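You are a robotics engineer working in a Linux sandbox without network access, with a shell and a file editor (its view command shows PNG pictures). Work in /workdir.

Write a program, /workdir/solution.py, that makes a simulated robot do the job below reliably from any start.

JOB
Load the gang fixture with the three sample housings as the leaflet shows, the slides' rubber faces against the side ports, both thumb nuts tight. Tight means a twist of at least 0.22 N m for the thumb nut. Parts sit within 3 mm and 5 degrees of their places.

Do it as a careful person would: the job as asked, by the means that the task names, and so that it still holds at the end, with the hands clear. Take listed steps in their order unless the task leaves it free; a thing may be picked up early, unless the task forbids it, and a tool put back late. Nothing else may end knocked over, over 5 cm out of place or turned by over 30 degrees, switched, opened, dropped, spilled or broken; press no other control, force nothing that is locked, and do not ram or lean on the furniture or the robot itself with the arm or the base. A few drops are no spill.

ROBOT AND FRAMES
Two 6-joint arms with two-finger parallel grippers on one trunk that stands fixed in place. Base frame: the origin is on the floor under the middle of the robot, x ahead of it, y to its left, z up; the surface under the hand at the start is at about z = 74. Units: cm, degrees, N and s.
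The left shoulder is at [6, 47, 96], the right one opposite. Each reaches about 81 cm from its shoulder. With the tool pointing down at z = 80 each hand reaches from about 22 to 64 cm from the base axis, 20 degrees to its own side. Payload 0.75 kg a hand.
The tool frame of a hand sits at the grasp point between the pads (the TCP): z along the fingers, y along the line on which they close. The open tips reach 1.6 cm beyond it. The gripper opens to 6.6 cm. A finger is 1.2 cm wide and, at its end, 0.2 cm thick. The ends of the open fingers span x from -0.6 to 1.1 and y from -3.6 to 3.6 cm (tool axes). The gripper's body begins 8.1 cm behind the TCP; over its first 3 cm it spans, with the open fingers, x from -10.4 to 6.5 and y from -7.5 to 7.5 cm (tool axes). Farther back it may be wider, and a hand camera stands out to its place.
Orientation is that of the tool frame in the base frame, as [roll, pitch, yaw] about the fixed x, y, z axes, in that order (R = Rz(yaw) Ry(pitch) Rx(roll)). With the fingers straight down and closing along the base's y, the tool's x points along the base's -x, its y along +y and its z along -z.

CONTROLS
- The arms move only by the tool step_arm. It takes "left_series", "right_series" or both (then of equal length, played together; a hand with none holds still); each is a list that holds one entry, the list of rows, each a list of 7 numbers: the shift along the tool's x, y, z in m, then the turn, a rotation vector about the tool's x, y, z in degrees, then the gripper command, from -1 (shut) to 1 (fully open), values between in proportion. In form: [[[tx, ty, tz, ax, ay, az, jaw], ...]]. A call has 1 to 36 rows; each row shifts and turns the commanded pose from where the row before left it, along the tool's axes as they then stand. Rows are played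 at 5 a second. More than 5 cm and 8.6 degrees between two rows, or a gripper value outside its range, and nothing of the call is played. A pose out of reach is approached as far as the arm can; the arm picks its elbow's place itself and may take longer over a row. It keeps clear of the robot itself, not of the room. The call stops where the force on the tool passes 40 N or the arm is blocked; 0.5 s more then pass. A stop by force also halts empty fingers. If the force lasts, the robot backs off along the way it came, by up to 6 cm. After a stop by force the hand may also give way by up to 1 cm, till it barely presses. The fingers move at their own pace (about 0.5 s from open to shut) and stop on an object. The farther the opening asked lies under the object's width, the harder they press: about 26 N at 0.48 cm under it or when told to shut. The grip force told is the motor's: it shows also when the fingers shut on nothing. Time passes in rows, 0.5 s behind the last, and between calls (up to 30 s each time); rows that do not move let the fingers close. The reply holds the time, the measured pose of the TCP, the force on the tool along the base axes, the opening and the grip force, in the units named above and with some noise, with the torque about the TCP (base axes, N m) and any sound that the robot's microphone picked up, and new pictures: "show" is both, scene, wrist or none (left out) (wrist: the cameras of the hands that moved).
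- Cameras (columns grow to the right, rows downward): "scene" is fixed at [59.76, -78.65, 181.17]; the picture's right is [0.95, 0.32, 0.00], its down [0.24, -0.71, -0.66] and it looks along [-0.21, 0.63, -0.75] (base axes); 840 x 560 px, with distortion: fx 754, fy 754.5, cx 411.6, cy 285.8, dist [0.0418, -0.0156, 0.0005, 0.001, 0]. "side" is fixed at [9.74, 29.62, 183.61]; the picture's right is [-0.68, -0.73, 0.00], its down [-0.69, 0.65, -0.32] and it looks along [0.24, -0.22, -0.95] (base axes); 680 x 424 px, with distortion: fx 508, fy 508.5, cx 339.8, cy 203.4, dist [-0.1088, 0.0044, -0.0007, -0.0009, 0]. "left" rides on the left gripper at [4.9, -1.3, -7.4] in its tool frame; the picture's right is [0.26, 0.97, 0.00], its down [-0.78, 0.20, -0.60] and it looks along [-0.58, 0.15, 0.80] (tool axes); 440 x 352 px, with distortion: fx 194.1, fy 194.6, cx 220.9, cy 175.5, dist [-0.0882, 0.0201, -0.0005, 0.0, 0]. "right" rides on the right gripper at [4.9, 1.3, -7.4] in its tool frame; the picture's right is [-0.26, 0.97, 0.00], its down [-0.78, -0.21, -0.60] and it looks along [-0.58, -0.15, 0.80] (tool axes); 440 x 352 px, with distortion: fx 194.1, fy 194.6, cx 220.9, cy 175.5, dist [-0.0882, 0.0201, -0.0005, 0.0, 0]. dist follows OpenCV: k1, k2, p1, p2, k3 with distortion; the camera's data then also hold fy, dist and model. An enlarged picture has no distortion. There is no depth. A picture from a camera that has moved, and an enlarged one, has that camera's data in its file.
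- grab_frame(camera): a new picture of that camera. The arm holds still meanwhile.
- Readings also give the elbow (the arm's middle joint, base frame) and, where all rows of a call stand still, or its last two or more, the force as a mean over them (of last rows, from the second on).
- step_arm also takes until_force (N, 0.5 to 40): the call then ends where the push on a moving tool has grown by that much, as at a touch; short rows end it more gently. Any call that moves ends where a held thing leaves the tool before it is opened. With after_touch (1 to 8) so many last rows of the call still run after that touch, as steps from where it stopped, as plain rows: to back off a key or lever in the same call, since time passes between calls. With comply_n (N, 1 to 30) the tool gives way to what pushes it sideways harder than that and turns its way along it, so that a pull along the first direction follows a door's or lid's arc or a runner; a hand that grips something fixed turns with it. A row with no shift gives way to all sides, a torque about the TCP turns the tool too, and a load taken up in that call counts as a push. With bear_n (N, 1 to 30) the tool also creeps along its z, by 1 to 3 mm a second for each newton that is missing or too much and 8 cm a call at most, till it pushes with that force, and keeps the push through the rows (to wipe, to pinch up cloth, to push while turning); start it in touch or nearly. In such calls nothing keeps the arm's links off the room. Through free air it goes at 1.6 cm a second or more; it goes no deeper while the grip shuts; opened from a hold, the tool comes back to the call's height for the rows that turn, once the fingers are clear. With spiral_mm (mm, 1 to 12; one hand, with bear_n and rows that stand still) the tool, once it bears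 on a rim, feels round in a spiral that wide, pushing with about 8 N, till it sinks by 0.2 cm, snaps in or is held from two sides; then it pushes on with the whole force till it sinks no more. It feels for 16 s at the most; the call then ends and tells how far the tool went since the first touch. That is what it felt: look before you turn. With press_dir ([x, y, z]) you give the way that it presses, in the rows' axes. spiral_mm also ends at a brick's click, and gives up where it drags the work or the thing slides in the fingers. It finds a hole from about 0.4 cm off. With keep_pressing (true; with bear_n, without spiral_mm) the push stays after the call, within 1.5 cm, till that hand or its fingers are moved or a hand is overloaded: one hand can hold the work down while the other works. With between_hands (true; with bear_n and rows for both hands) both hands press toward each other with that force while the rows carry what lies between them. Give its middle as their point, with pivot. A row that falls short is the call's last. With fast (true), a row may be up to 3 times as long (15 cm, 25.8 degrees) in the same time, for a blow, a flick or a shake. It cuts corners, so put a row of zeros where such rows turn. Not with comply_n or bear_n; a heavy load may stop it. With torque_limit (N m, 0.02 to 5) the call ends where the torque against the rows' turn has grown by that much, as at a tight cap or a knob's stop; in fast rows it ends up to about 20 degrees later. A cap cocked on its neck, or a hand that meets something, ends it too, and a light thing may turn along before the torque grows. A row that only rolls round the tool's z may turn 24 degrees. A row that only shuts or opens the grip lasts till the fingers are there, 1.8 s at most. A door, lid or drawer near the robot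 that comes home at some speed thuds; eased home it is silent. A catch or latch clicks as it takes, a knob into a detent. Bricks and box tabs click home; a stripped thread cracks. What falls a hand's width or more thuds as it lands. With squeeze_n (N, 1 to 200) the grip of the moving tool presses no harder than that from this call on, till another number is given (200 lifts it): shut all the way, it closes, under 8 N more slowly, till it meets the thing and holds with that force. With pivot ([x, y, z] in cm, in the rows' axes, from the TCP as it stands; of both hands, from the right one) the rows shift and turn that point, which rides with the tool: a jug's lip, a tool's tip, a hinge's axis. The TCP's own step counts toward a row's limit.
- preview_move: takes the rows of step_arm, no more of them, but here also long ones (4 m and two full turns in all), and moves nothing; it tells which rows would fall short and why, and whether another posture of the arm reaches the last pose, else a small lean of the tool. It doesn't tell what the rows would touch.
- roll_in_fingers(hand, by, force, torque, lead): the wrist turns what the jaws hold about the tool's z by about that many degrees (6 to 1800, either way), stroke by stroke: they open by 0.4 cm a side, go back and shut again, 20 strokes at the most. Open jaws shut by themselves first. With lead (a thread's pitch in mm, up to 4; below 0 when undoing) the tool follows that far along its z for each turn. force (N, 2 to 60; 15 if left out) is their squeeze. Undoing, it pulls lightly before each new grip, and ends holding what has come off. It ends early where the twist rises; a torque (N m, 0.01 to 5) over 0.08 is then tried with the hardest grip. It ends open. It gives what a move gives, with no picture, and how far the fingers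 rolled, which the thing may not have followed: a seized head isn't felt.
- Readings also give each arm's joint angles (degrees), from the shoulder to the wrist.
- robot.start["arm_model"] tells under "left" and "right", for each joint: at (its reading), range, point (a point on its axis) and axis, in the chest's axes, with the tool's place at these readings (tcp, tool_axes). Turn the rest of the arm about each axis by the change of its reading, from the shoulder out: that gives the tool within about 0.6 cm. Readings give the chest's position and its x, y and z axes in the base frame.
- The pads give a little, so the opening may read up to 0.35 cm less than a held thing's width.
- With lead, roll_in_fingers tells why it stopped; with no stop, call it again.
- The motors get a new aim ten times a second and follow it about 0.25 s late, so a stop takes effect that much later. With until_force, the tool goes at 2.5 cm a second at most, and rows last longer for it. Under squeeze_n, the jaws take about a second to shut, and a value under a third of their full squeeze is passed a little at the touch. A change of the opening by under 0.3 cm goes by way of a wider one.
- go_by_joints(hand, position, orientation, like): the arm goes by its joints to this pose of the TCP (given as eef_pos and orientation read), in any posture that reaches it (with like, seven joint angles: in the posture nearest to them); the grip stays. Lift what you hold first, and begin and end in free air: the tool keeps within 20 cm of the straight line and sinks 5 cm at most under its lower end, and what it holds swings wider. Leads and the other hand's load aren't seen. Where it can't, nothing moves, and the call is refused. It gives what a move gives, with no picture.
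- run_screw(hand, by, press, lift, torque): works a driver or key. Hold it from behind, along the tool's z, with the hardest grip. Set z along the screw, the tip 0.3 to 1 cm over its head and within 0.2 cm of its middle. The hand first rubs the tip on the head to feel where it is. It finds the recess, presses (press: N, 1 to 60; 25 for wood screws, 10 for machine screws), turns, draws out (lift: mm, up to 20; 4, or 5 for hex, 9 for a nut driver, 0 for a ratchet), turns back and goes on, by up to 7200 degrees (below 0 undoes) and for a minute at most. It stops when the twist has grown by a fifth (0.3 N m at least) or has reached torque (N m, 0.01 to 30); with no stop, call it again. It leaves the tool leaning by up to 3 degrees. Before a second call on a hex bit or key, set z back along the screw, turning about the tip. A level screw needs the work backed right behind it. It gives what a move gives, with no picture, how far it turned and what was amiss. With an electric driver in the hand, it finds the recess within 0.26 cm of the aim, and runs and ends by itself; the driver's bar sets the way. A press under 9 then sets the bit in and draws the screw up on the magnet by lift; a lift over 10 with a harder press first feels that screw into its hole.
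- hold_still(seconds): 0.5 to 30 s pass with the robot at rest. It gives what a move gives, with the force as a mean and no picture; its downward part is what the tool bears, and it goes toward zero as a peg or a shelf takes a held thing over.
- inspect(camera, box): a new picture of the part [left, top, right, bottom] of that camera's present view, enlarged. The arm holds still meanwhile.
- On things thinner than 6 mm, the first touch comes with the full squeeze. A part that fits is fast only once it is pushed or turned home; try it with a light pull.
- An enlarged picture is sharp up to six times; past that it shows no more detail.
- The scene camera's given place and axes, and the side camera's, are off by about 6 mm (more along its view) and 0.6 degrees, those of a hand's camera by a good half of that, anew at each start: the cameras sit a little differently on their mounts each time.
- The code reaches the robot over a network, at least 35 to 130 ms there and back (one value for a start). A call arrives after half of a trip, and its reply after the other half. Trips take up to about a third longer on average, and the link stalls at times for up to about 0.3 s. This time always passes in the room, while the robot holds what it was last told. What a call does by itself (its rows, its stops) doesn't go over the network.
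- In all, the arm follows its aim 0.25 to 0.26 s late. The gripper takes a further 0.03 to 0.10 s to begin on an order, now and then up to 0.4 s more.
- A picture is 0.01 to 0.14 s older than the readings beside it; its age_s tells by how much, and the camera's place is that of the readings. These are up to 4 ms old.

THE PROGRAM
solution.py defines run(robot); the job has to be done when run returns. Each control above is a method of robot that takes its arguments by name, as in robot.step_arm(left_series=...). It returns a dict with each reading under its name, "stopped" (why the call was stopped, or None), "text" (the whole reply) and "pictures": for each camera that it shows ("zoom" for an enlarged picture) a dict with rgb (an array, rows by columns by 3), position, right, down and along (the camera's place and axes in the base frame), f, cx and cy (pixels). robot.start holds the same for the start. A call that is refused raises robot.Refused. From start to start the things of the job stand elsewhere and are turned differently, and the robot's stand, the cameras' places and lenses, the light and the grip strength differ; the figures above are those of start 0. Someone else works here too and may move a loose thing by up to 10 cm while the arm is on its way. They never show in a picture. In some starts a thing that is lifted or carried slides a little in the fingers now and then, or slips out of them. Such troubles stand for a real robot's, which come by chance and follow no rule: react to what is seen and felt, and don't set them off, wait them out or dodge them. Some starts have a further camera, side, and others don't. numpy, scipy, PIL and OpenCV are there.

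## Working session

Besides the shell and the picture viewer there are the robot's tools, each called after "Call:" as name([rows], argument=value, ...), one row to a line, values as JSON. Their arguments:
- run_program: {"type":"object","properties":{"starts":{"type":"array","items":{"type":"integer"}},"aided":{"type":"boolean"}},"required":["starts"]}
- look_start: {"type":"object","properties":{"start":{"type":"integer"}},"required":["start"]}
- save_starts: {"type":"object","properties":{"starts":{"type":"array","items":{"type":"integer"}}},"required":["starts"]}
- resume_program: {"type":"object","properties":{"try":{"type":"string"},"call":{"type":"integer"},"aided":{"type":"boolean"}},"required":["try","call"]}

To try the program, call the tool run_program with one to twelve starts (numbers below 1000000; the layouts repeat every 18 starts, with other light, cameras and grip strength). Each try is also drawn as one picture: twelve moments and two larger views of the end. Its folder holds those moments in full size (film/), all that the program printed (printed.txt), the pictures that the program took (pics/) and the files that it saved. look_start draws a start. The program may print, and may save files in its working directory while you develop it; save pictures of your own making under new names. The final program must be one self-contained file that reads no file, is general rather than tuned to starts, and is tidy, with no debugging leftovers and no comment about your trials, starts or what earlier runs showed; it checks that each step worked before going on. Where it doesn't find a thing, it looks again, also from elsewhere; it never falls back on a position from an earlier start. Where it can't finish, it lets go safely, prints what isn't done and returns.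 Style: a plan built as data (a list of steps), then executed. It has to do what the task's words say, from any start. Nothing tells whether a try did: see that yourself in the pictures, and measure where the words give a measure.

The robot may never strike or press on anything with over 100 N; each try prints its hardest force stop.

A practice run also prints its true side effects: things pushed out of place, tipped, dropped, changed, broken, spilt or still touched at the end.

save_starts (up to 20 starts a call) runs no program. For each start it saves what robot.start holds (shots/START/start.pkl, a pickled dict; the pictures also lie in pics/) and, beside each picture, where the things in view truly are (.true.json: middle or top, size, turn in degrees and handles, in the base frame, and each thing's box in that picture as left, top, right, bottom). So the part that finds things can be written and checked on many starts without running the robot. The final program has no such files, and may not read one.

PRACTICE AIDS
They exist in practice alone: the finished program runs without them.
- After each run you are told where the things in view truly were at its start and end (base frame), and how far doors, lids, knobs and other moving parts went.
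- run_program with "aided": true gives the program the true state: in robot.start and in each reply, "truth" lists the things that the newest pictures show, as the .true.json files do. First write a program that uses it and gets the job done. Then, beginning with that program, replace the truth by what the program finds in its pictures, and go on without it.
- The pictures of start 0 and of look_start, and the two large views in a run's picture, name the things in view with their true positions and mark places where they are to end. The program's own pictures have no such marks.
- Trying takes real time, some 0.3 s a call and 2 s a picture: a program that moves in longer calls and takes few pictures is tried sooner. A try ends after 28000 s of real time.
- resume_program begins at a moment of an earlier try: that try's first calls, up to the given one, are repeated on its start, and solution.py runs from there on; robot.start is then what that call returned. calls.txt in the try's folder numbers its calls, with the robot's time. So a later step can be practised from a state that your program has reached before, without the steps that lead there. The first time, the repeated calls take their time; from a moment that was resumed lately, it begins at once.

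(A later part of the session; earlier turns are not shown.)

```bash
cd /workdir && cat src/i_moves.py; cat runs/049_start103/printed.txt; cat pv.py
```

```text
# ---------------------------------------------------------------- seats, and the way of a thing to its seat

class Seat:
    """A place for a thing, on the fixture or on the thing in another seat.

    entry is how high the thing is when it begins to enter, and marks are its points that have to be in line then.
    lead is how far toward +x it had best go on the lower, middle and upper part of its way down, and lean
    by how many degrees its foot is best swung that way for the last slot.
    """

    def __init__(self, name, kind, offset, entry, under=None, marks=((0, 0, 0),), lead=(0, 0, 0), lean=0):
        self.name, self.kind, self.offset, self.entry, self.under = name, kind, pose(offset), entry, under
        self.marks, self.lead, self.lean = np.array(marks, float), lead, lean
        self.entered, self.thing = 1.9 if kind is SLIDE else min(0.77, entry - 0.05), None

    @property
    def T(self):
        if self.under is None:
            return self.offset
        return (self.under.thing or self.under).T @ self.offset

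    def way(self, tool, height):
        """The pose of the tool, given as it will be in the end, when the thing is still so high over its place."""
        tool = shifted(tool, np.interp(height, (4.5, 6.5, 8.6), self.lead) * X + height * UP)
        lean = self.lean * np.interp(height, (0.6, 1.8, 3.2, 4.2), (0, -1, -1, 0))
        return twisted(tool, np.r_[0, 0, 0, lean * Y], apply(self.T, self.entry * UP))

    def next_nudge(self, nudge, height, attempt):
        """How far to aim off after a thing has stuck. A slide's height tells on what: side port, back wall or guides."""
        if self.kind is not SLIDE:
            return 0.12 * np.array([0 * X, X, -X, Y, -Y, 0 * X, 0 * X])[attempt]
        if height > 4.8:
            return nudge + 0.22 * np.sign(height - 6.9) * X
        return nudge * X + Y * (height > 3.2) * (-nudge[1] if nudge[1] > 0 else 0.25 - nudge[1])


def fixture_seats():
    seats = []
    for name, y in zip(("left", "middle", "right"), NESTS):
        nest = Seat(f"{name} housing", HOUSING, (-1.5, y, FLOOR), 1.75, marks=(-4 * X, 6 * X), lead=(-0.1,) * 3)
        port = Seat(f"{name} sleeve", SLEEVE, PORT - 0.84 * UP, 0.84, nest)
        seats += [nest, Seat(f"{name} slide", SLIDE, (6.65, y, FLOOR), 8.95, lead=(-0.1, 0.1, 0.4), lean=3), port,
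                  Seat(f"{name} nipple", NIPPLE, 0.64 * UP, 1.21, port)]
    seats.append(Seat("bar", BAR, (PORT_X, 0, PLATE + 11.03), 2.25, marks=np.outer(STUDS, Y)))
    seats += [Seat(f"{name} nut", NUT, (PORT_X, y, STUD_TOP - 0.2), 0.2) for name, y in zip(("left", "right"), STUDS)]
    return {seat.name: seat for seat in seats}


class Stop:
    """Where a thing may be brought, a seat or a place on the table, and what its further way would cost.

    With a sweep, the thing is not let go of there, but drawn that far over the table as a rake.
    At a makeshift stop it will not stay as it is put.
    """

    def __init__(self, T, seat=None, onward=0.0, sweep=None, makeshift=False, entry=2.5):
        self.T, self.seat, self.onward, self.sweep, self.makeshift = T, seat, onward, sweep, makeshift
        self.rise = 0.7 + (seat.entry if seat else entry * (T[2, 3] > 0.3))


def stop_costs(hand, kind, grips, stops, terrain):
    """The cost of each grip at each stop, with the thing turned in the best of its equal ways; the table's edge adds to it."""
    poses, rises = np.array([stop.T for stop in stops]), np.array([stop.rise for stop in stops])
    costs = grip_costs(hand, kind, grips, poses, rises, terrain).min(1)
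    swept = [k for k, stop in enumerate(stops) if stop.sweep is not None]
    for share in (0.5, 1) if swept else ():
        further = shifted(poses[swept], [share * stops[k].sweep for k in swept])
        costs[swept] = np.maximum(costs[swept], grip_costs(hand, kind, grips, further, rises[swept], terrain).min(1))
    topple = 4 * abs(poses[:, 0, 0]) * (kind is SLIDE)
    costs += 0.25 * np.maximum(TABLE_EDGE + 8 + topple - (poses @ np.r_[kind.shape.middle, 1])[:, 0], 0)[:, None]
    return np.where(np.outer([bool(stop.seat) for stop in stops], [grip.loose for grip in grips]), np.inf, costs)


def rake_stops(hands, thing, terrain, later):
    """Ways to push a thing over the table, with an upright slide, to or toward where it can be gripped now or later."""
    kind, middle, stops = thing.kind, thing.middle * (X + Y), []
    outline, foot = (thing.corners - middle) * (X + Y), grid([[-1, -2.6], [1.1, 2.7]], 0.4)
    ways = (circle(36) * np.arange(2, 27, 3)[:, None, None]).reshape(-1, 3)
    ways = ways[terrain.gaps(pose(middle + np.linspace(0 * ways, ways, 24)), 0.6 * outline, 0)[0].min(0) > -0.05]
    if not len(ways):
        return []
    rest = kind.rests[1] if kind is NIPPLE else shifted(thing.T, -middle)
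    apart, outcomes = np.linalg.norm(ways[:, None] - ways, axis=2), []
    for yaw in (0,) if kind.small and rest[2, 2] ** 2 > 0.9 else (0, 60, 120):
        ends = [Stop(T) for T in pose(middle + ways, rot_z(yaw)) @ rest]
        costs = np.min([stop_costs(hand, kind, kind.grips, ends, each).min(1) for hand in hands for each in (terrain, later)], 0)
        outcomes.append(np.minimum(costs, 6 + (np.minimum(costs, 99) + 0.7 * apart).min(1)))
    near = apart < np.minimum(3.3, 0.5 * np.linalg.norm(ways, axis=1, keepdims=True))
    for way, cost in zip(ways, near @ np.mean(outcomes, 0) / near.sum(1)):
        for skew, aside, flip in box_corners(both_ways(0, 10, 20), both_ways(0, 0.7, 1.3), (0, 180)):
            R = rot_z(heading(way) + skew)
            T = pose(middle + R @ [(outline @ R[:, 0]).min() - 1.3, aside, 0], R @ rot_z(flip))
            level = max(0.7, 0.12 - terrain.gaps(shifted(T, np.linspace(0 * way, way, 24)), foot, 0)[0].min())
            adrift = abs(0.7 * np.radians(skew) * norm(way) + aside)
            if adrift < 2 and level < min(PLATE + 0.3, thing.corners[:, 2].max() - 0.5):
                narrow = terrain.gaps(shifted(T, (PLATE + 0.3) * UP), foot, 1)[0] < 0
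                onward = 2 * cost + 0.15 * norm(way) + abs(aside) + adrift ** 2 + 4 * (level - 0.7) + 3 * narrow
                entry = np.clip(-terrain.gaps(T, foot, 2)[0] - level, 2.9, 6.0)
                stops.append(Stop(shifted(T, level * UP), onward=onward, sweep=way + 0.7 * unit(way), entry=entry))
    return sorted(stops, key=lambda stop: stop.onward)[:900]


def table_stops(kind, things, terrain):
    """Free places for such things to stand upright, or, if one of them does not, also to lie on their side."""
    fallen = any(thing.T[2, 2] < 0.9 for thing in things)
    rests = kind.rests[:1] + [rest for rest in kind.rests[1:3] if fallen and abs(rest[2, 2]) < 0.5]
    return [Stop(T) for rest in rests for T in free_places(kind, rest, terrain, 900 // max(len(kind.symmetries), 2))]


def slanted_rests(thing):
    """Poses for a held thing just over the table, with the hand more upright than at its rests; the steadiest first."""
    kind, shape, found = thing.kind, gripper(0, round(thing.grip.width + PLAY, 1)), []
    for rest, slant in product(kind.rests, (0, 5, 10, 20, 35, 60, 180)):
        along = rest[:3, :3] @ thing.grip.T[:3, 2]
        slant = min(slant, angle_between(along, -UP))
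        T = twisted(rest, np.r_[0, 0, 0, slant * unit(np.cross(along, -UP) + 1e-9)], np.zeros(3))
        own = apply(T, kind.shape.corners)[:, 2].min()
        low = min(own, apply(T @ thing.grip.T, shape.corners)[:, 2].min(), apply(T @ thing.grip.T, shape.body)[:, 2].min() - 0.5)
        found.append((slant + 10 * (own - low) + 12 * (rest[2, 2] < 0.99), shifted(T, -low * UP)))
    return [T for _, T in sorted(found, key=SCORE)]


def rate_stops(hands, kind, goals, relays, terrain):
    """Work out what it costs to get from each relay stop, by further ones if need be, to one of the goals."""
    stops = goals + relays
    costs = np.hstack([stop_costs(hand, kind, kind.grips, stops, terrain) for hand in hands])
    tolls = np.array([6 + 2 * (kind is SLIDE and not stop.seat) for stop in relays])
    onward = np.r_[[stop.onward for stop in goals], tolls * np.inf]
    for _ in range(3):
        onward[len(goals):] = tolls + (costs + (costs + onward[:, None]).min(0)).min(1)[len(goals):]
    for stop, cost in zip(stops, onward):
        stop.onward = cost
    return [stop for stop in stops if np.isfinite(stop.onward)]


class Carry:
    """The easiest way for a hand to bring a thing to one of these stops."""

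    def __init__(self, hand, thing, stops, terrain):
        self.hand, self.thing, self.cost, kind = hand, thing, np.inf, thing.kind
        if thing.held is None:
            costs = partial(grip_costs, hand, kind, poses=[thing.T], rises=[Stop(thing.T, thing.seat).rise], terrain=terrain)
            grips, first = kind.grips, costs(kind.grips)[0]
            if np.isinf(first).all() and thing.mishaps < 3 and not thing.seat:
                grips, first = kind.odd_grips, costs(kind.odd_grips)[0]
            first += np.random.default_rng(thing.mishaps).uniform(0, thing.mishaps, first.shape)
        else:
            grips, first = [thing.grip], np.array([[0 if hand.load is thing else np.inf]])
        usable = [g for g in np.argsort(first.min(0))[:len(kind.grips)] if np.isfinite(first[:, g]).any()]
        if usable and stops:
            costs = stop_costs(hand, kind, [grips[g].settled for g in usable], stops, terrain)
            costs += first.min(0)[usable] + [[stop.onward] for stop in stops]
            stop, g = np.unravel_index(costs.argmin(), costs.shape)
            self.cost, self.stop, self.grip = costs.min(), stops[stop], grips[usable[g]]
            self.pick = thing.T @ kind.symmetries[first[:, usable[g]].argmin()] @ self.grip.T
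            last = grip_costs(hand, kind, [self.grip.settled], [self.stop.T], [self.stop.rise], terrain)
            self.target = self.stop.T @ kind.symmetries[last.argmin()]
fetch: a nipple was missed
load: a nipple cannot be gripped where it seems to be
load: a nipple cannot be gripped where it seems to be
load: a nipple cannot be gripped where it seems to be
load: a nipple cannot be gripped where it seems to be
load: a nipple cannot be gripped where it seems to be
load: a nipple cannot be gripped where it seems to be
load: a nipple cannot be gripped where it seems to be
load: a nipple cannot be gripped where it seems to be
load: a nipple cannot be gripped where it seems to be
load: a nipple cannot be gripped where it seems to be
load: a nipple cannot be gripped where it seems to be
Not done: load right nipple; load bar; load right nut; load left nut; tighten left nut; tighten right nut; tighten left nut; tighten right nut; park
import sys,glob,cv2,numpy as np
run=sys.argv[1]; a=int(sys.argv[2]); n=int(sys.argv[3]); only=sys.argv[4] if len(sys.argv)>4 else ''
fs=sorted(glob.glob(f'/workdir/runs/{run}/pics/*{only}.png'),key=lambda f:int(f.split('/')[-1].split('_')[0]))
fs=[f for f in fs if int(f.split('/')[-1].split('_')[0])>=a][:n]
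ims=[]
for f in fs:
    im=cv2.resize(cv2.imread(f),(330,264)); cv2.putText(im,f.split('/')[-1][:-4],(5,20),0,.6,(0,255,255),2); ims.append(im)
while len(ims)%4: ims.append(0*ims[0])
cv2.imwrite('/workdir/tmp/show.png',np.vstack([np.hstack(ims[i:i+4]) for i in range(0,len(ims),4)]))
```

```bash
cd /workdir && ls runs/049_start103/ && ls runs/049_start103/pics | sort -n | awk 'NR>55 && NR<110' | tr '\n' ' '; python3 pv.py 049_start103 66 20
```

```text
calls.txt
film
film.png
pics
printed.txt
solution.py
069_right.png 072_right.json 072_right.png 074_right.json 074_right.png 078_zoom.json 078_zoom.png 094_left.json 094_left.png 096_left.json 096_left.png 099_zoom.json 099_zoom.png 102_zoom.json 102_zoom.png 112_zoom.json 112_zoom.png 141_zoom.json 141_zoom.png 151_zoom.json 151_zoom.png 153_left.json 153_left.png 156_left.json 156_left.png 158_left.json 158_left.png 160_left.json 160_left.png 164_right.json 164_right.png 166_right.json 166_right.png 169_left.json 169_left.png 172_left.json 172_left.png 174_left.json 174_left.png 176_left.json 176_left.png 180_right.json 180_right.png 182_right.json 182_right.png 184_right.json 184_right.png 188_zoom.json 188_zoom.png 191_zoom.json 191_zoom.png 199_zoom.json 199_zoom.png 219_zoom.json 
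```

View /workdir/tmp/show.png

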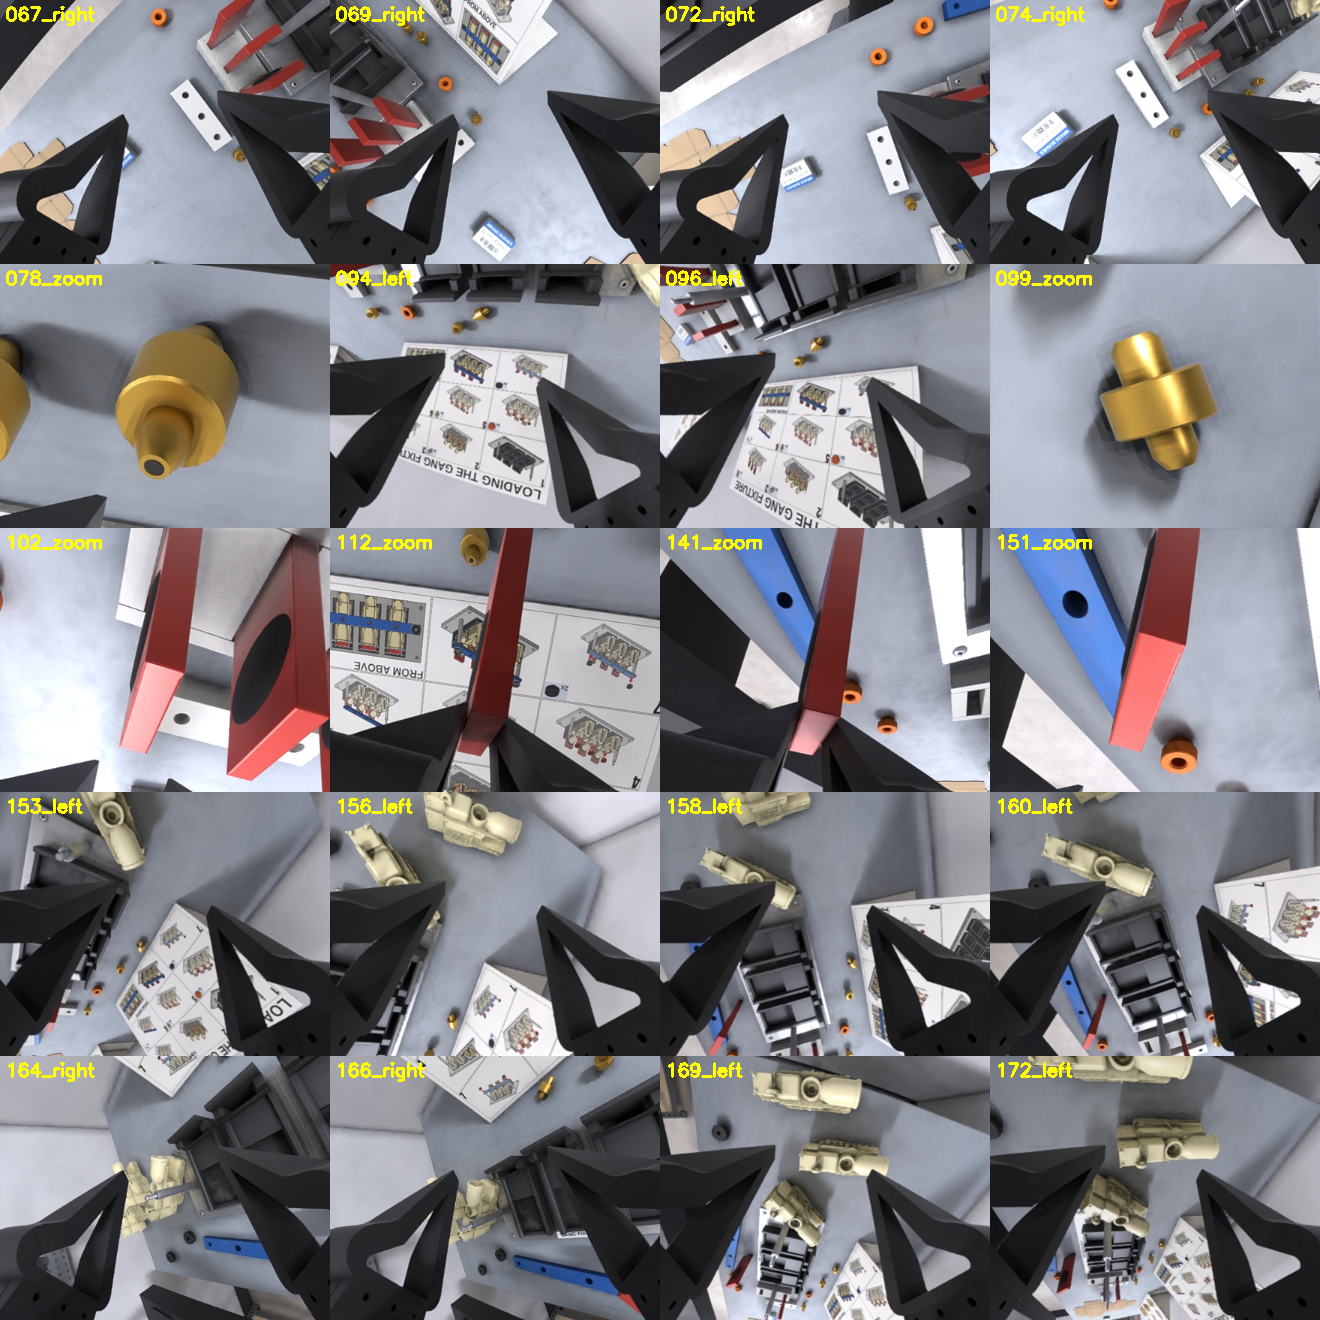

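```bash
cd /workdir && python3 pv.py 049_start103 174 20; sed -n 100,150p runs/049_start103/calls.txt | cut -c1-150
```

```text
100 229.5 s step_arm
101 230.9 s step_arm
102 231.7 s step_arm
103 232.5 s step_arm
104 233.9 s step_arm
105 234.7 s step_arm
106 239.9 s step_arm
107 245.7 s step_arm
108 251.7 s step_arm
109 253.4 s step_arm
110 255.0 s step_arm
111 256.4 s step_arm
112 257.4 s step_arm
113 258.4 s step_arm
114 265.8 s step_arm
115 265.9 s inspect
116 267.2 s step_arm
117 268.7 s step_arm
118 270.1 s step_arm
119 271.4 s step_arm
120 272.5 s step_arm
121 273.5 s step_arm
122 274.9 s step_arm
123 276.3 s step_arm
124 276.4 s inspect
125 280.2 s step_arm
126 280.3 s grab_frame
127 282.5 s step_arm
128 282.6 s grab_frame
129 285.8 s step_arm
130 285.9 s grab_frame
131 287.7 s step_arm
132 287.8 s grab_frame
133 292.9 s step_arm
134 298.9 s step_arm
135 299.0 s grab_frame
136 300.8 s step_arm
137 300.9 s grab_frame
138 309.1 s step_arm
139 312.9 s step_arm
140 313.0 s grab_frame
141 315.0 s step_arm
142 315.1 s grab_frame
143 318.8 s step_arm
144 318.9 s grab_frame
145 321.7 s step_arm
146 321.8 s grab_frame
147 326.2 s step_arm
148 332.5 s step_arm
149 332.6 s grab_frame
150 334.9 s step_arm
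```

View /workdir/tmp/show.png

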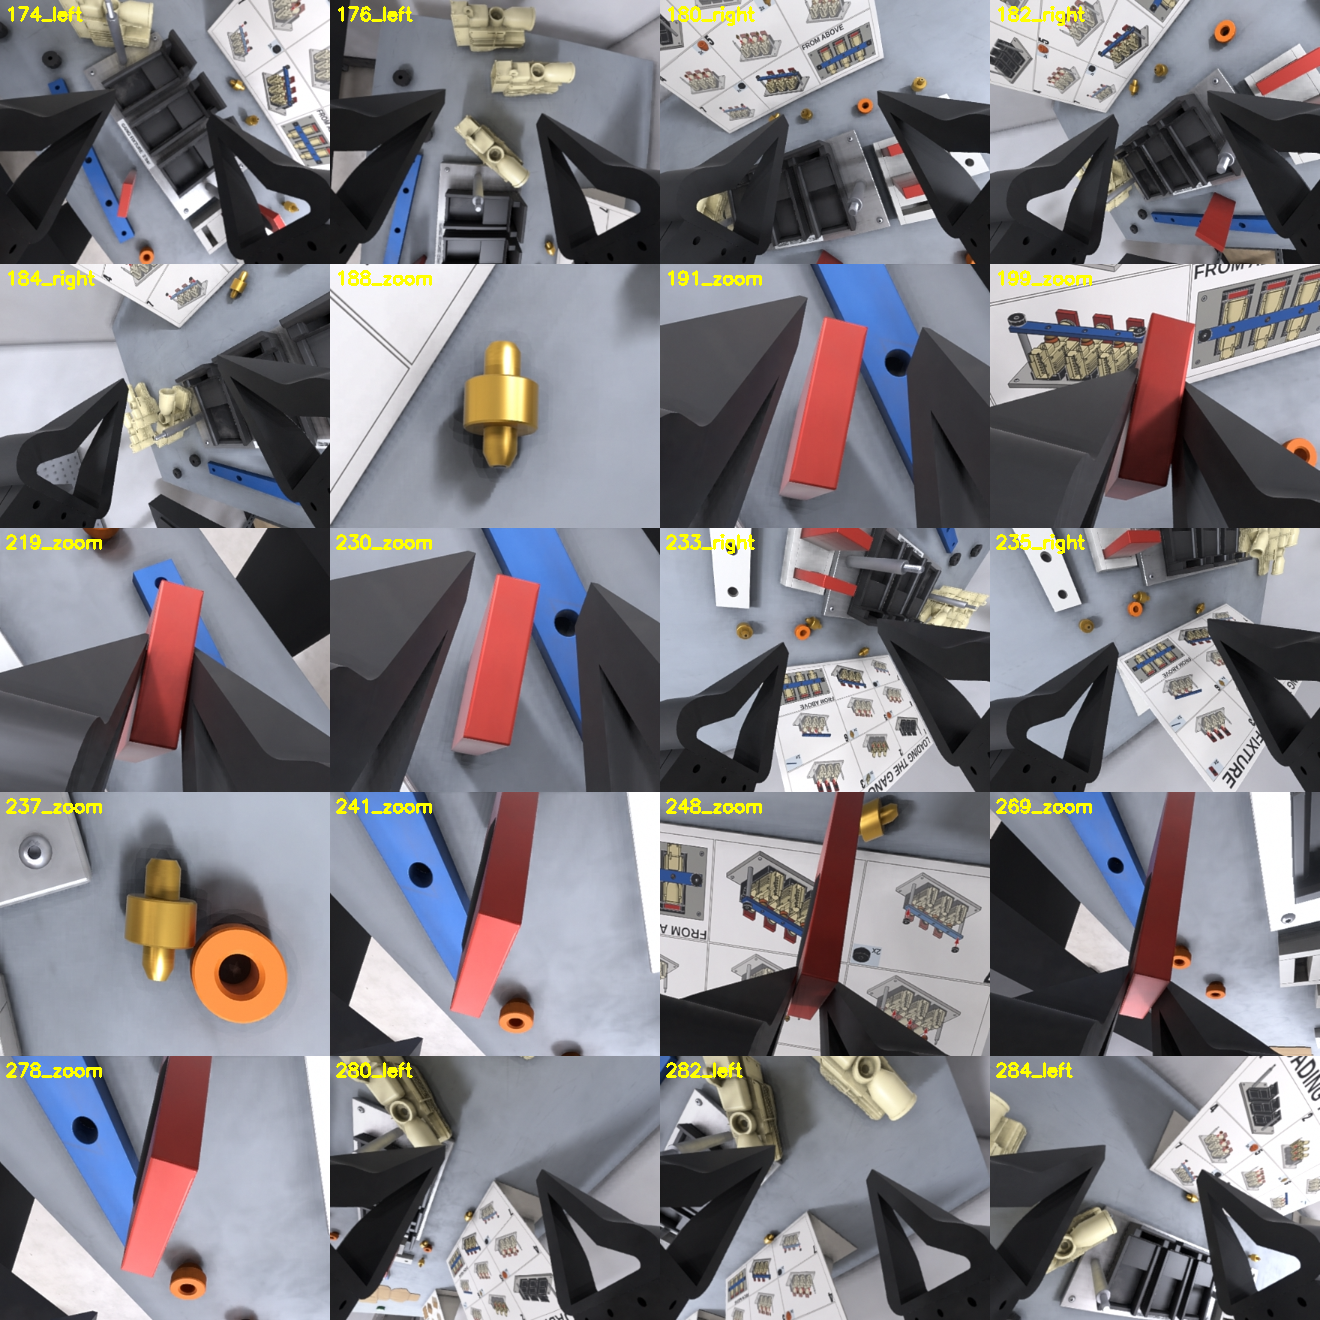

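```bash
cd /workdir && cat src/e_arm.py src/f_hand.py src/g_plan.py
```

```text
# ---------------------------------------------------------------- the arms

class Trouble(Exception):
    """A step did not go as it should. The weight tells how much that speaks against trying again."""

    def __init__(self, text, weight=1):
        super().__init__(text)
        self.weight = weight


class Linkage:
    """An arm's kinematics. The joints are: swing, shoulder, elbow, forearm roll, wrist pitch, tool roll.

    `stand` is the pose of the robot's base frame. The readings are off from the truth; `errors` holds the
    present estimate of that: six joint offsets, a twist of the arm's base and a twist of its tool.
    """

    UPPER, FORE, HAND, CRANK = 30.594, 30.0, 19.97, 11.31
    LOW = np.array([-120, -1, 22, -150, 16, -170])
    HIGH = np.array([120, 67, 150, 150, 120, 170])
    DOUBT = np.r_[[2.5] * 6, 4, 4, 0.6, 0.3, 0.3, 3, [0.12] * 3, [0.4] * 3]

    def __init__(self, side):
        self.side, self.sign = side, (-1 if side == "left" else 1)
        self.shoulder = np.array([6.0, -47.0 * self.sign, 96.0])
        self.stand = pose([-50, -8, -74])
        self.errors, self.doubt = np.zeros(18), np.diag(self.DOUBT ** 2)

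    def read_pose(self, q):
        """The tool pose that the robot reads at these joint readings."""
        q = np.moveaxis(q, -1, 0)
        swing = rot_z(q[0])
        upper, fore = swing @ rot_y(q[1] + self.CRANK), swing @ rot_y(q[1] + q[2])
        R = fore @ rot_z(q[3]) @ rot_y(q[4]) @ rot_z(q[5])
        return pose(self.shoulder + (self.UPPER * upper + self.FORE * fore + self.HAND * R)[..., 2], R)

    def solve(self, T):
        wrist = T[..., :3, 3] - self.HAND * T[..., :3, 2] - self.shoulder
        span = np.linalg.norm(wrist, axis=-1)
        bend = np.arccos(np.clip((span ** 2 - self.UPPER ** 2 - self.FORE ** 2) / (2 * self.UPPER * self.FORE), -1, 1))
        lean = np.arccos(wrist[..., 2] / span) - np.arctan2(np.sin(bend), self.UPPER / self.FORE + np.cos(bend))
        swing, lean, bend = np.degrees([np.arctan2(wrist[..., 1], wrist[..., 0]), lean, bend])
        M = rot_y(-lean - bend) @ rot_z(-swing) @ T[..., :3, :3]
        hand = np.degrees([np.arctan2(M[..., 1, 2], M[..., 0, 2]), np.arccos(np.clip(M[..., 2, 2], -1, 1)),
                           np.arctan2(M[..., 2, 1], -M[..., 2, 0])])
        return np.stack([swing, lean - self.CRANK, bend + self.CRANK, *hand], -1)

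    def ends(self, errors):
        return self.stand @ twisted(pose(), errors[6:12], self.shoulder), twisted(pose(), errors[12:], np.zeros(3))

    def base(self):
        return shifted(self.stand, self.errors[6:9])

    def keep_elbow_within(self, y):
        """Limit the swing so that the elbow goes no farther to the left than this."""
        room = (y - apply(self.base(), self.shoulder)[1]) / self.UPPER
        if room < 1:
            self.HIGH = np.r_[np.degrees(np.arcsin(room)) - self.errors[0] - self.errors[11], self.HIGH[1:]]

    def true_pose(self, q, errors=None):
        errors = self.errors if errors is None else errors
        base, tool = self.ends(errors)
        return base @ self.read_pose(q + errors[:6]) @ tool

    def joints(self, T):
        """The joint readings at which the tool truly has these poses, and how many degrees the limits leave."""
        base, tool = self.ends(self.errors)
        q = self.solve(inverse(base) @ T @ inverse(tool)) - self.errors[:6]
        return q, np.minimum(q - self.LOW, self.HIGH - q).min(-1)

    def slopes(self, q, centre):
        """How each of the errors twists the tool about the centre."""
        D = np.array([self.true_pose(q, self.errors + 0.01 * e) for e in np.eye(18)]) @ inverse(self.true_pose(q))
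        twists = np.concatenate([(D @ np.r_[centre, 1])[..., :3] - centre, np.degrees(D[..., [2, 0, 1], [1, 2, 0]])], -1)
        return np.moveaxis(twists, 0, -1) / 0.01


def row_ends(start, end):
    """The poses by which rows lead from start to end: as a rule just the end, more where a row cannot go so far."""
    twist = twist_between(start, end, start[:3, 3])
    rolls = norm(twist[:3]) + norm(np.cross(twist[3:], start[:3, 2])) < 1e-4
    count = 1 + int(max(norm(twist[:3]) / 4.9, norm(twist[3:]) / (23 if rolls else 8.4)))
    return [twisted(start, twist * k / count, start[:3, 3]) for k in range(1, count)] + [end]


class Arm(Linkage):
    """Moves one arm. Friction gives most joints a dead band, which the aim has to cross before they follow."""

    OPEN = 6.6
    COARSE = np.array([0.16, 0.3, 0.45, 0, 0, 0.35])
    SAGS = np.array([[-0.6, -2.6, -2.6, -0.7, -1.2, -1.3], [0.6, 0.8, 1.0, 0.7, 1.3, 1.3]])
    ENDS = np.array([[-173, -100, 18.5, -173, -100, -173], [173, 68.5, 175, 173, 124, 173]])

    def __init__(self, robot, side):
        super().__init__(side)
        self.robot, self.opening = robot, self.OPEN
        self.sag, self.slack = np.array([0, -0.6, -0.3, 0, 0, 0]), np.zeros(6)
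        self.take(robot.start)
        self.lose_step()

    def take(self, reply):
        """Joint readings, sharpened by the finer reading of the tool's place."""
        angles = np.delete(reply[self.side + "_joint angles"], 2) * [self.sign, 1, 1, self.sign, 1, self.sign]
        places = self.read_pose(angles + np.vstack([np.zeros(6), 0.01 * np.eye(6)]))[:, :3, 3]
        J = (places[1:] - places[0]).T / 0.01
        self.q = angles + J.T @ np.linalg.solve(J @ J.T + 0.02 * np.eye(3), reply[self.side + "_eef_pos"] - places[0])
        self.reply, self.width, self.upthrust = reply, reply[self.side + "_width"], reply[self.side + "_contact_force"][2]

    @property
    def tool(self):
        return self.true_pose(self.q)

    def bands(self, q):
        reach = norm((self.read_pose(q)[:3, 3] - self.shoulder)[:2])
        return np.array([0.26, 0.0135 * reach, 0.36, 0.03, 0.03, 0.2])

    def play(self, aims, **options):
        """Send the aim through these joint readings. A row that the arm falls short of ends the call."""
        aims, poses, jaw = np.clip(aims, *self.ENDS), [self.command], float(np.clip(self.opening / 3.3 - 1, -1, 1))
        for T in self.read_pose(aims):
            poses += row_ends(poses[-1], T)
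        steps = inverse(poses[:-1]) @ poses[1:]
        rows = [[*np.r_[step[:3, 3] / 100, turn_of(step[:3, :3])].round(8).tolist(), jaw] for step in steps]
        for first in range(0, len(rows), 36):
            self.take(self.robot.step_arm(**{self.side + "_series": [rows[first:first + 36]]}, **options))
            self.aim, self.command = aims[-1], poses[:first + 37][-1]
            if self.reply["stopped"]:
                self.lose_step()
                raise Trouble(f"the {self.side} arm was stopped: {self.reply['stopped']}")
            if "out of reach" in self.reply["text"]:
                log("!! OUT OF REACH", self.q, aims[-1], self.sag, self.reply["text"].split("out of reach")[1].split("\n")[0])
                self.lose_step()
                self.command = self.read_pose(self.aim)
                break
        if abs(self.q + self.sag - aims[-1]).max() > 7:
            log("      astray", self.q, aims[-1], self.sag, self.reply["text"][:600])
            self.lose_step()
            raise Trouble(f"the {self.side} arm has not got to where it was sent")

    def lose_step(self):
        """Note that the robot has changed its aim by itself, to about where the arm is."""
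        self.aim, self.slack = self.q + self.sag, np.zeros(6)
        self.command, self.in_step = self.read_pose(self.q), False

    def synchronise(self):
        """Set the robot's own aim to a known pose; in free air only."""
        self.aim, self.slack = np.clip(self.q + self.sag, self.LOW, self.HIGH), np.zeros(6)
        self.command = self.read_pose(self.aim)
        angles = Rotation.from_matrix(self.command[:3, :3]).as_euler("xyz", degrees=True)
        self.take(self.robot.go_by_joints(hand=self.side, position=self.command[:3, 3].tolist(), orientation=angles.tolist(),
                                          like=list(self.reply[self.side + "_joint angles"])))
        self.in_step = True

    def paced(self, way, pace):
        """Joint readings along the way, at most pace cm apart, with a gentle start and end."""
        way = np.asarray(way)
        dense = np.vstack([np.linspace(a, b, 12, endpoint=False) for a, b in zip(way, way[1:])] + [way[-1]])
        poses = self.read_pose(dense)
        turns = np.linalg.norm(np.diff(poses[:, :3, :3], axis=0), axis=(1, 2)) * np.degrees(0.5 ** 0.5)
        rows = np.maximum(np.linalg.norm(np.diff(poses[:, :3, 3], axis=0), axis=1) / pace, turns / min(6.5, 4 * pace))
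        rows = np.r_[0, np.cumsum(rows + 1e-9)]
        count = int(rows[-1] + 1) + 2 * (rows[-1] > 0.8)
        speeds = np.minimum(np.minimum(np.arange(count) + 1, count - np.arange(count)) / 2, 1)
        return np.stack([np.interp(np.cumsum(speeds) / speeds.sum() * rows[-1], rows, joint) for joint in dense.T], 1)

    def follow(self, way, pace=3.0, free=True, **options):
        """Move the joints themselves, not only their aim, through these readings."""
        way = np.array([self.q, *way])
        moving = np.ptp(way, axis=0) > 0
        aims, last = [], self.q
        for q in self.paced(way, pace):
            self.slack, last = np.clip(self.slack + (q - last) / 0.15, -1, 1), q
            aims.append(np.where(moving, q + self.sag + self.slack * self.bands(q), self.aim))
        self.play(aims, **options)
        if free:
            self.sag = np.clip(self.sag + 0.65 * moving * np.clip(way[-1] - self.q, -0.8, 0.8), *self.SAGS)

    def in_reach(self, T, tip):
        """The pose T, leaned about the tip by the little that may be needed to reach it."""
        point = apply(T, tip)
        axis = unit(np.cross(T[:3, 2], point - apply(self.base(), self.shoulder)))
        leans = np.arange(0, 4, 0.2)
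        poses = np.array([twisted(T, np.r_[0, 0, 0, lean * axis], point) for lean in leans])
        return poses[(np.minimum(self.joints(poses)[1], 0.5) - 0.5 * leans).argmax()]

    def glide(self, T, tip, pace=1.0, **options):
        """Take a point of the tool straight to where it lies in pose T.

        Sticky joints that have little to do are left as they are, and the wrist makes up for them.
        """
        start = self.tool
        twist = twist_between(start, self.in_reach(T, tip), apply(start, tip))
        shares = np.linspace(0, 1, 2 + int(norm(twist[:3])))[1:]
        poses = np.array([twisted(start, share * twist, apply(start, tip)) for share in shares])
        way, spare = self.joints(poses)
        if spare[-1] < -3:
            raise Trouble(f"the {self.side} arm does not reach that far")
        still = abs(way - self.q).max(0) < self.COARSE
        way[:, still] = self.q[still]
        for q, goal in zip(way, poses):
            places = (self.true_pose(q + np.vstack([np.zeros(6), 0.1 * np.eye(6)[3:5]])) @ np.r_[tip, 1])[:, :2]
            J = (places[1:] - places[0]).T / 0.1
            q[3:5] += J.T @ np.linalg.solve(J @ J.T + 0.002 * np.eye(2), apply(goal, tip)[:2] - places[0])
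        self.follow(way, pace, **options)

    def miss(self, T, tip):
        return apply(T, tip) - apply(self.tool, tip)

    def sink(self, T, tip):
        """Glide down to a pose, and go on where the joints stop short of it."""
        for _ in range(3):
            self.glide(T, tip, 0.7)
            short = -self.miss(T, tip)[2]
            if short < 0.17:
                break
            log("      short", short, self.upthrust)
            if short > 0.6 and self.upthrust > 12:
                self.relax()
                raise Trouble(f"the {self.side} hand has met something")

    def relax(self, press=0.0):
        """Take back the aim, so that the hand presses on nothing, or just as if it had so much farther to sink."""
        self.slack, aim = np.zeros(6), self.q + self.sag + [0, press, 0, 0, 0, 0]
        self.play([(self.aim + aim) / 2, aim])

    def roll(self, angle, rows, **options):
        """Turn the last joint alone to this reading."""
        self.play(np.linspace(self.aim, np.r_[self.aim[:5], angle], rows + 1)[1:], **options)

    def set_opening(self, width):
        self.opening = width
        self.play([self.aim])


class Hand(Arm):
    """An arm with its gripper and its camera, which calibrates itself on sightings of the fixture."""

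    def __init__(self, robot, side):
        super().__init__(robot, side)
        self.lens = View(robot.grab_frame(camera=side)["pictures"][side])
        self.mount = self.nominal = inverse(self.read_pose(self.q)) @ self.lens.T
        self.sightings, self.table_colour, self.load = [], None, None
        self.rest = np.array([-15.0, 2, 90, 0, 88, -15])

    def fingers(self, width):
        return gripper(self.sign, round(width, 1)).fingers

    def holds(self):
        return self.load is not None and self.width > self.load.grip.width - 0.6

    def outline(self):
        """Points on the gripper and its load, in the tool frame."""
        shape = gripper(self.sign, round(max(self.width, self.opening), 1))
        load = [apply(self.load.held, self.load.kind.surface)] if self.load else []
        return np.vstack([shape.tips[::3], shape.body, *load])

    def would_see(self, tools, points):
        """Which points the camera shows, past the open fingers, at each of these tool poses."""
        self.lens.T, self.lens.blockers = self.mount, self.fingers(self.OPEN)
        local = apply_each(inverse(tools), points)
        return self.lens.sees(local.reshape(-1, 3), 12).reshape(local.shape[:-1])

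    def snap(self, points=None):
        """A new picture, enlarged around the points if any are given."""
        if points is None:
            view = View(self.robot.grab_frame(camera=self.side)["pictures"][self.side])
        else:
            self.lens.T, size = self.tool @ self.mount, self.lens.size
            pixels = np.clip(self.lens.project(points), 0, size)
            half = size / 2 * np.clip(1.1 * (np.ptp(pixels, axis=0) / size).max(), 1 / 6, 1)
            middle = np.clip((pixels.min(0) + pixels.max(0)) / 2, half, size - half)
            box = np.r_[middle - half, middle + half].round().astype(int).tolist()
            view = View(self.robot.inspect(camera=self.side, box=box)["pictures"]["zoom"])
        self.q = self.solve(view.T @ inverse(self.nominal))
        view.hand, view.q, view.width = self, self.q, self.width
        return view

    def learn_mount(self, views):
        """Find the camera's true place on the gripper from where the pictures show the open fingers."""
        for view in views:
            view.T, view.blockers = self.nominal, Bulk()
        shifts = product((-0.75, -0.25, 0.25, 0.75), (-0.6, -0.2, 0.2, 0.6), (-0.8, 0, 0.8))
        fits = [fit_shape(views, finger_shape(), pose(), [0.3, 0.25, 0.45, 0.15, 0.15, 0.15], self.nominal[:3, 3], pose(shift))
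                for shift in shifts]
        self.mount = inverse(max(fits, key=lambda fit: fit.merit).T) @ self.nominal

    def wobble(self, q, centre):
        """Covariance, as a twist about the centre, of the play in the arm that no calibration explains."""
        J = self.slopes(q, centre)
        return J * np.r_[0.03, 0.06, 0.06, 0.1, 0.1, 0.1, [0.0] * 6, [0.015] * 3, [0.04] * 3] ** 2 @ J.T

    def spread(self, q, centre):
        """Covariance of where the camera shows a thing that stands at the centre."""
        J = self.slopes(q, centre)
        return J @ self.doubt @ J.T + self.wobble(q, centre)

    def sight(self, view, fit):
        """Learn from a fit of the fixture in one picture."""
        noise = np.linalg.inv(fit.information + 1e-3 * np.eye(6)) + self.wobble(view.q, fit.centre)
        self.sightings.append((view.q, inverse(fit.T) @ view.T, fit.centre, np.linalg.inv(noise)))
        self.calibrate()

    def calibrate(self):
        slopes = [self.slopes(q, centre) for q, _, centre, _ in self.sightings]
        for rounds in range(5):
            information = np.diag(self.DOUBT ** -2)
            pull = -information @ self.errors
            for J, (q, camera, centre, weight) in zip(slopes, self.sightings):
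                miss = twist_between(self.true_pose(q) @ self.mount, camera, centre)
                weight = weight / (1 + (rounds > 1) * (miss @ weight @ miss) / 20)
                information, pull = information + J.T @ weight @ J, pull + J.T @ weight @ miss
            self.doubt = np.linalg.inv(information)
            self.errors = self.errors + self.doubt @ pull


# ---------------------------------------------------------------- planning

class Terrain:
    """Height maps of all that stands in the way, widened by about 0.1, 0.7 and 1.9 cm."""

    CELL, LOW, SIZE = 0.2, np.array([-60.0, -66.0]), np.array([520, 690])

    def __init__(self, bulk):
        heights = np.zeros(self.SIZE, np.float32)
        for planes, middle, radius in zip(bulk.planes, bulk.middles, bulk.radii):
            (i, j), (k, m) = self.cells(middle - radius - 0.3), self.cells(middle + radius + 0.3) + 1
            x, y = (self.LOW[axis] + self.CELL * np.arange(*span) for axis, span in enumerate(((i, k), (j, m))))
            top, bottom = np.full((k - i, m - j), np.inf), np.full((k - i, m - j), -np.inf)
            for a, b, c, d in np.unique(planes, axis=0):
                level = (0.1 * np.hypot(a, b) - a * x[:, None] - b * y - d) / (c + 1e-9)
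                top, bottom = (np.minimum(top, level), bottom) if c + 1e-9 > 0 else (top, np.maximum(bottom, level))
            heights[i:k, j:m] = np.maximum(heights[i:k, j:m], np.where(top > bottom, top, 0))
        disc = (np.hypot(*np.mgrid[-3:4, -3:4]) < 3.3).astype(np.uint8)
        self.maps = [heights, cv2.dilate(heights, disc), cv2.dilate(heights, disc, iterations=3)]

    def cells(self, points):
        return np.clip((points[..., :2] - self.LOW) / self.CELL + 0.5, 0, self.SIZE - 1).astype(int)

    def heights(self, points):
        return self.maps[0][tuple(np.moveaxis(self.cells(points), -1, 0))]

    def gaps(self, poses, points, *widenings):
        """For each widening, how high the points are above the terrain at each pose."""
        if poses.size * len(points) > 1e7:
            return np.concatenate([self.gaps(part, points, *widenings) for part in np.array_split(poses, 2)], 1)
        points = apply_each(poses, points)
        cells = self.cells(points) @ [self.SIZE[1], 1]
        return [(points[..., 2] - self.maps[k].ravel()[cells]).min(-1) for k in widenings]

    def crowding(self, tools, shape):
        """A cost for how near the gripper comes to things at these poses; infinite where it touches."""
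        costs = np.full(len(tools), np.inf)
        free = self.gaps(tools, shape.corners, 0)[0] > -0.02
        tips, near_tips = self.gaps(tools[free], shape.tips, 0, 1)
        body, near_body = self.gaps(tools[free], shape.body, 1, 2)
        closeness = 0.5 * (near_tips < -0.02) + np.clip(1.5 - near_body, 0, 1.5)
        costs[free] = np.where((tips > -0.02) & (body > 0.45), closeness, np.inf)
        return costs


def grip_costs(hand, kind, grips, poses, rises, terrain):
    """How hard it is to have a thing in the hand at these poses, by pose, symmetry and grip."""
    tools = np.array(poses)[:, None, None] @ kind.symmetries[:, None] @ np.array([grip.T for grip in grips])
    costs, widths = np.full(tools.shape[:3], np.inf), np.array([round(grip.width + PLAY, 1) for grip in grips])
    upright = tools[..., 2, 2] < -0.45
    costs[upright] = reach_costs(hand, tools[upright], np.array(rises)[np.nonzero(upright)[0], None])
    for width in set(widths):
        chosen = np.isfinite(costs) & (widths == width)
        costs[chosen] += terrain.crowding(tools[chosen], gripper(hand.sign, width))
    return costs + [grip.cost / 2 for grip in grips]


def reach_costs(hand, tools, rise):
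    """How hard it is for the arm to come straight down to these tool poses."""
    q, spare = hand.joints(tools)
    spare = np.minimum(spare, hand.joints(shifted(tools, rise * UP))[1])
    tilt = np.degrees(np.arccos(np.clip(-tools[..., 2, 2], -1, 1)))
    costs = (tilt / 30) ** 2 + 2.5 * np.exp(-np.maximum(spare, 0) / 7) + (q[..., 3] / 70) ** 2 + (q[..., 5] / 150) ** 2
    return np.where(spare > 0, costs, np.inf)


def free_places(kind, rest, terrain, count):
    """Some poses in which a thing could be set down on the table for a while."""
    yaws = np.arange(0, 360 / len(kind.symmetries) if rest[2, 2] ** 2 > 0.9 else 360, 15)
    spots = grid([[-22, -40], [12, 41]], 1.5)
    poses = pose(spots[:, None], rot_z(yaws)).reshape(-1, 4, 4) @ rest
    outline = thinned(apply(inverse(rest), apply(rest, kind.surface) * [1, 1, 0]), 1.5)
    order = np.random.default_rng(0).exponential(size=len(poses)) * (1 + (poses[:, 1, 3] / 15) ** 2)
    poses = poses[np.argsort(order)[:30 * count]]
    free = (terrain.gaps(poses, outline, 2)[0] > -0.05) & (apply_each(poses, outline)[..., 0].min(1) > TABLE_EDGE + 1.5)
    return poses[free][:count]


def find_route(hand, goal, terrain):
    """A way in joint space to the goal that arches over all that stands between."""
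    start, points = hand.q, hand.outline()
    share = np.linspace(0, 1, 13 + int(abs(goal - start).max() / 1.5))[:, None]
    line, arch = start + (goal - start) * share ** 2 * (3 - 2 * share), 4 * share * (1 - share)
    lifts = np.outer([2, 5, 9, 14, 20, 28, 38], [0, -1, 0, 0, 1, 0])
    detours = np.random.default_rng(0).normal([0, -25, 20, 0, 5, 0], [20, 15, 20, 15, 20, 30], (60, 6))
    for bends in (lifts, detours):
        ways = np.clip(line + arch * bends[:, None], np.minimum(hand.LOW, line), np.maximum(hand.HIGH, line))
        tight, wide = terrain.gaps(hand.true_pose(ways), points, 0, 2)
        free = (tight >= np.minimum(0.5, tight[:, [0, -1]].min(1, keepdims=True) - 0.05)).all(1)
        costs = (np.clip(2.5 - wide, 0, 2.5) * arch[:, 0]).mean(1) * 150 + np.linalg.norm(bends, axis=1)
        if free.any():
            return ways[np.where(free, costs, np.inf).argmin()][1:]
    raise Trouble(f"no free way for the {hand.side} arm")
```

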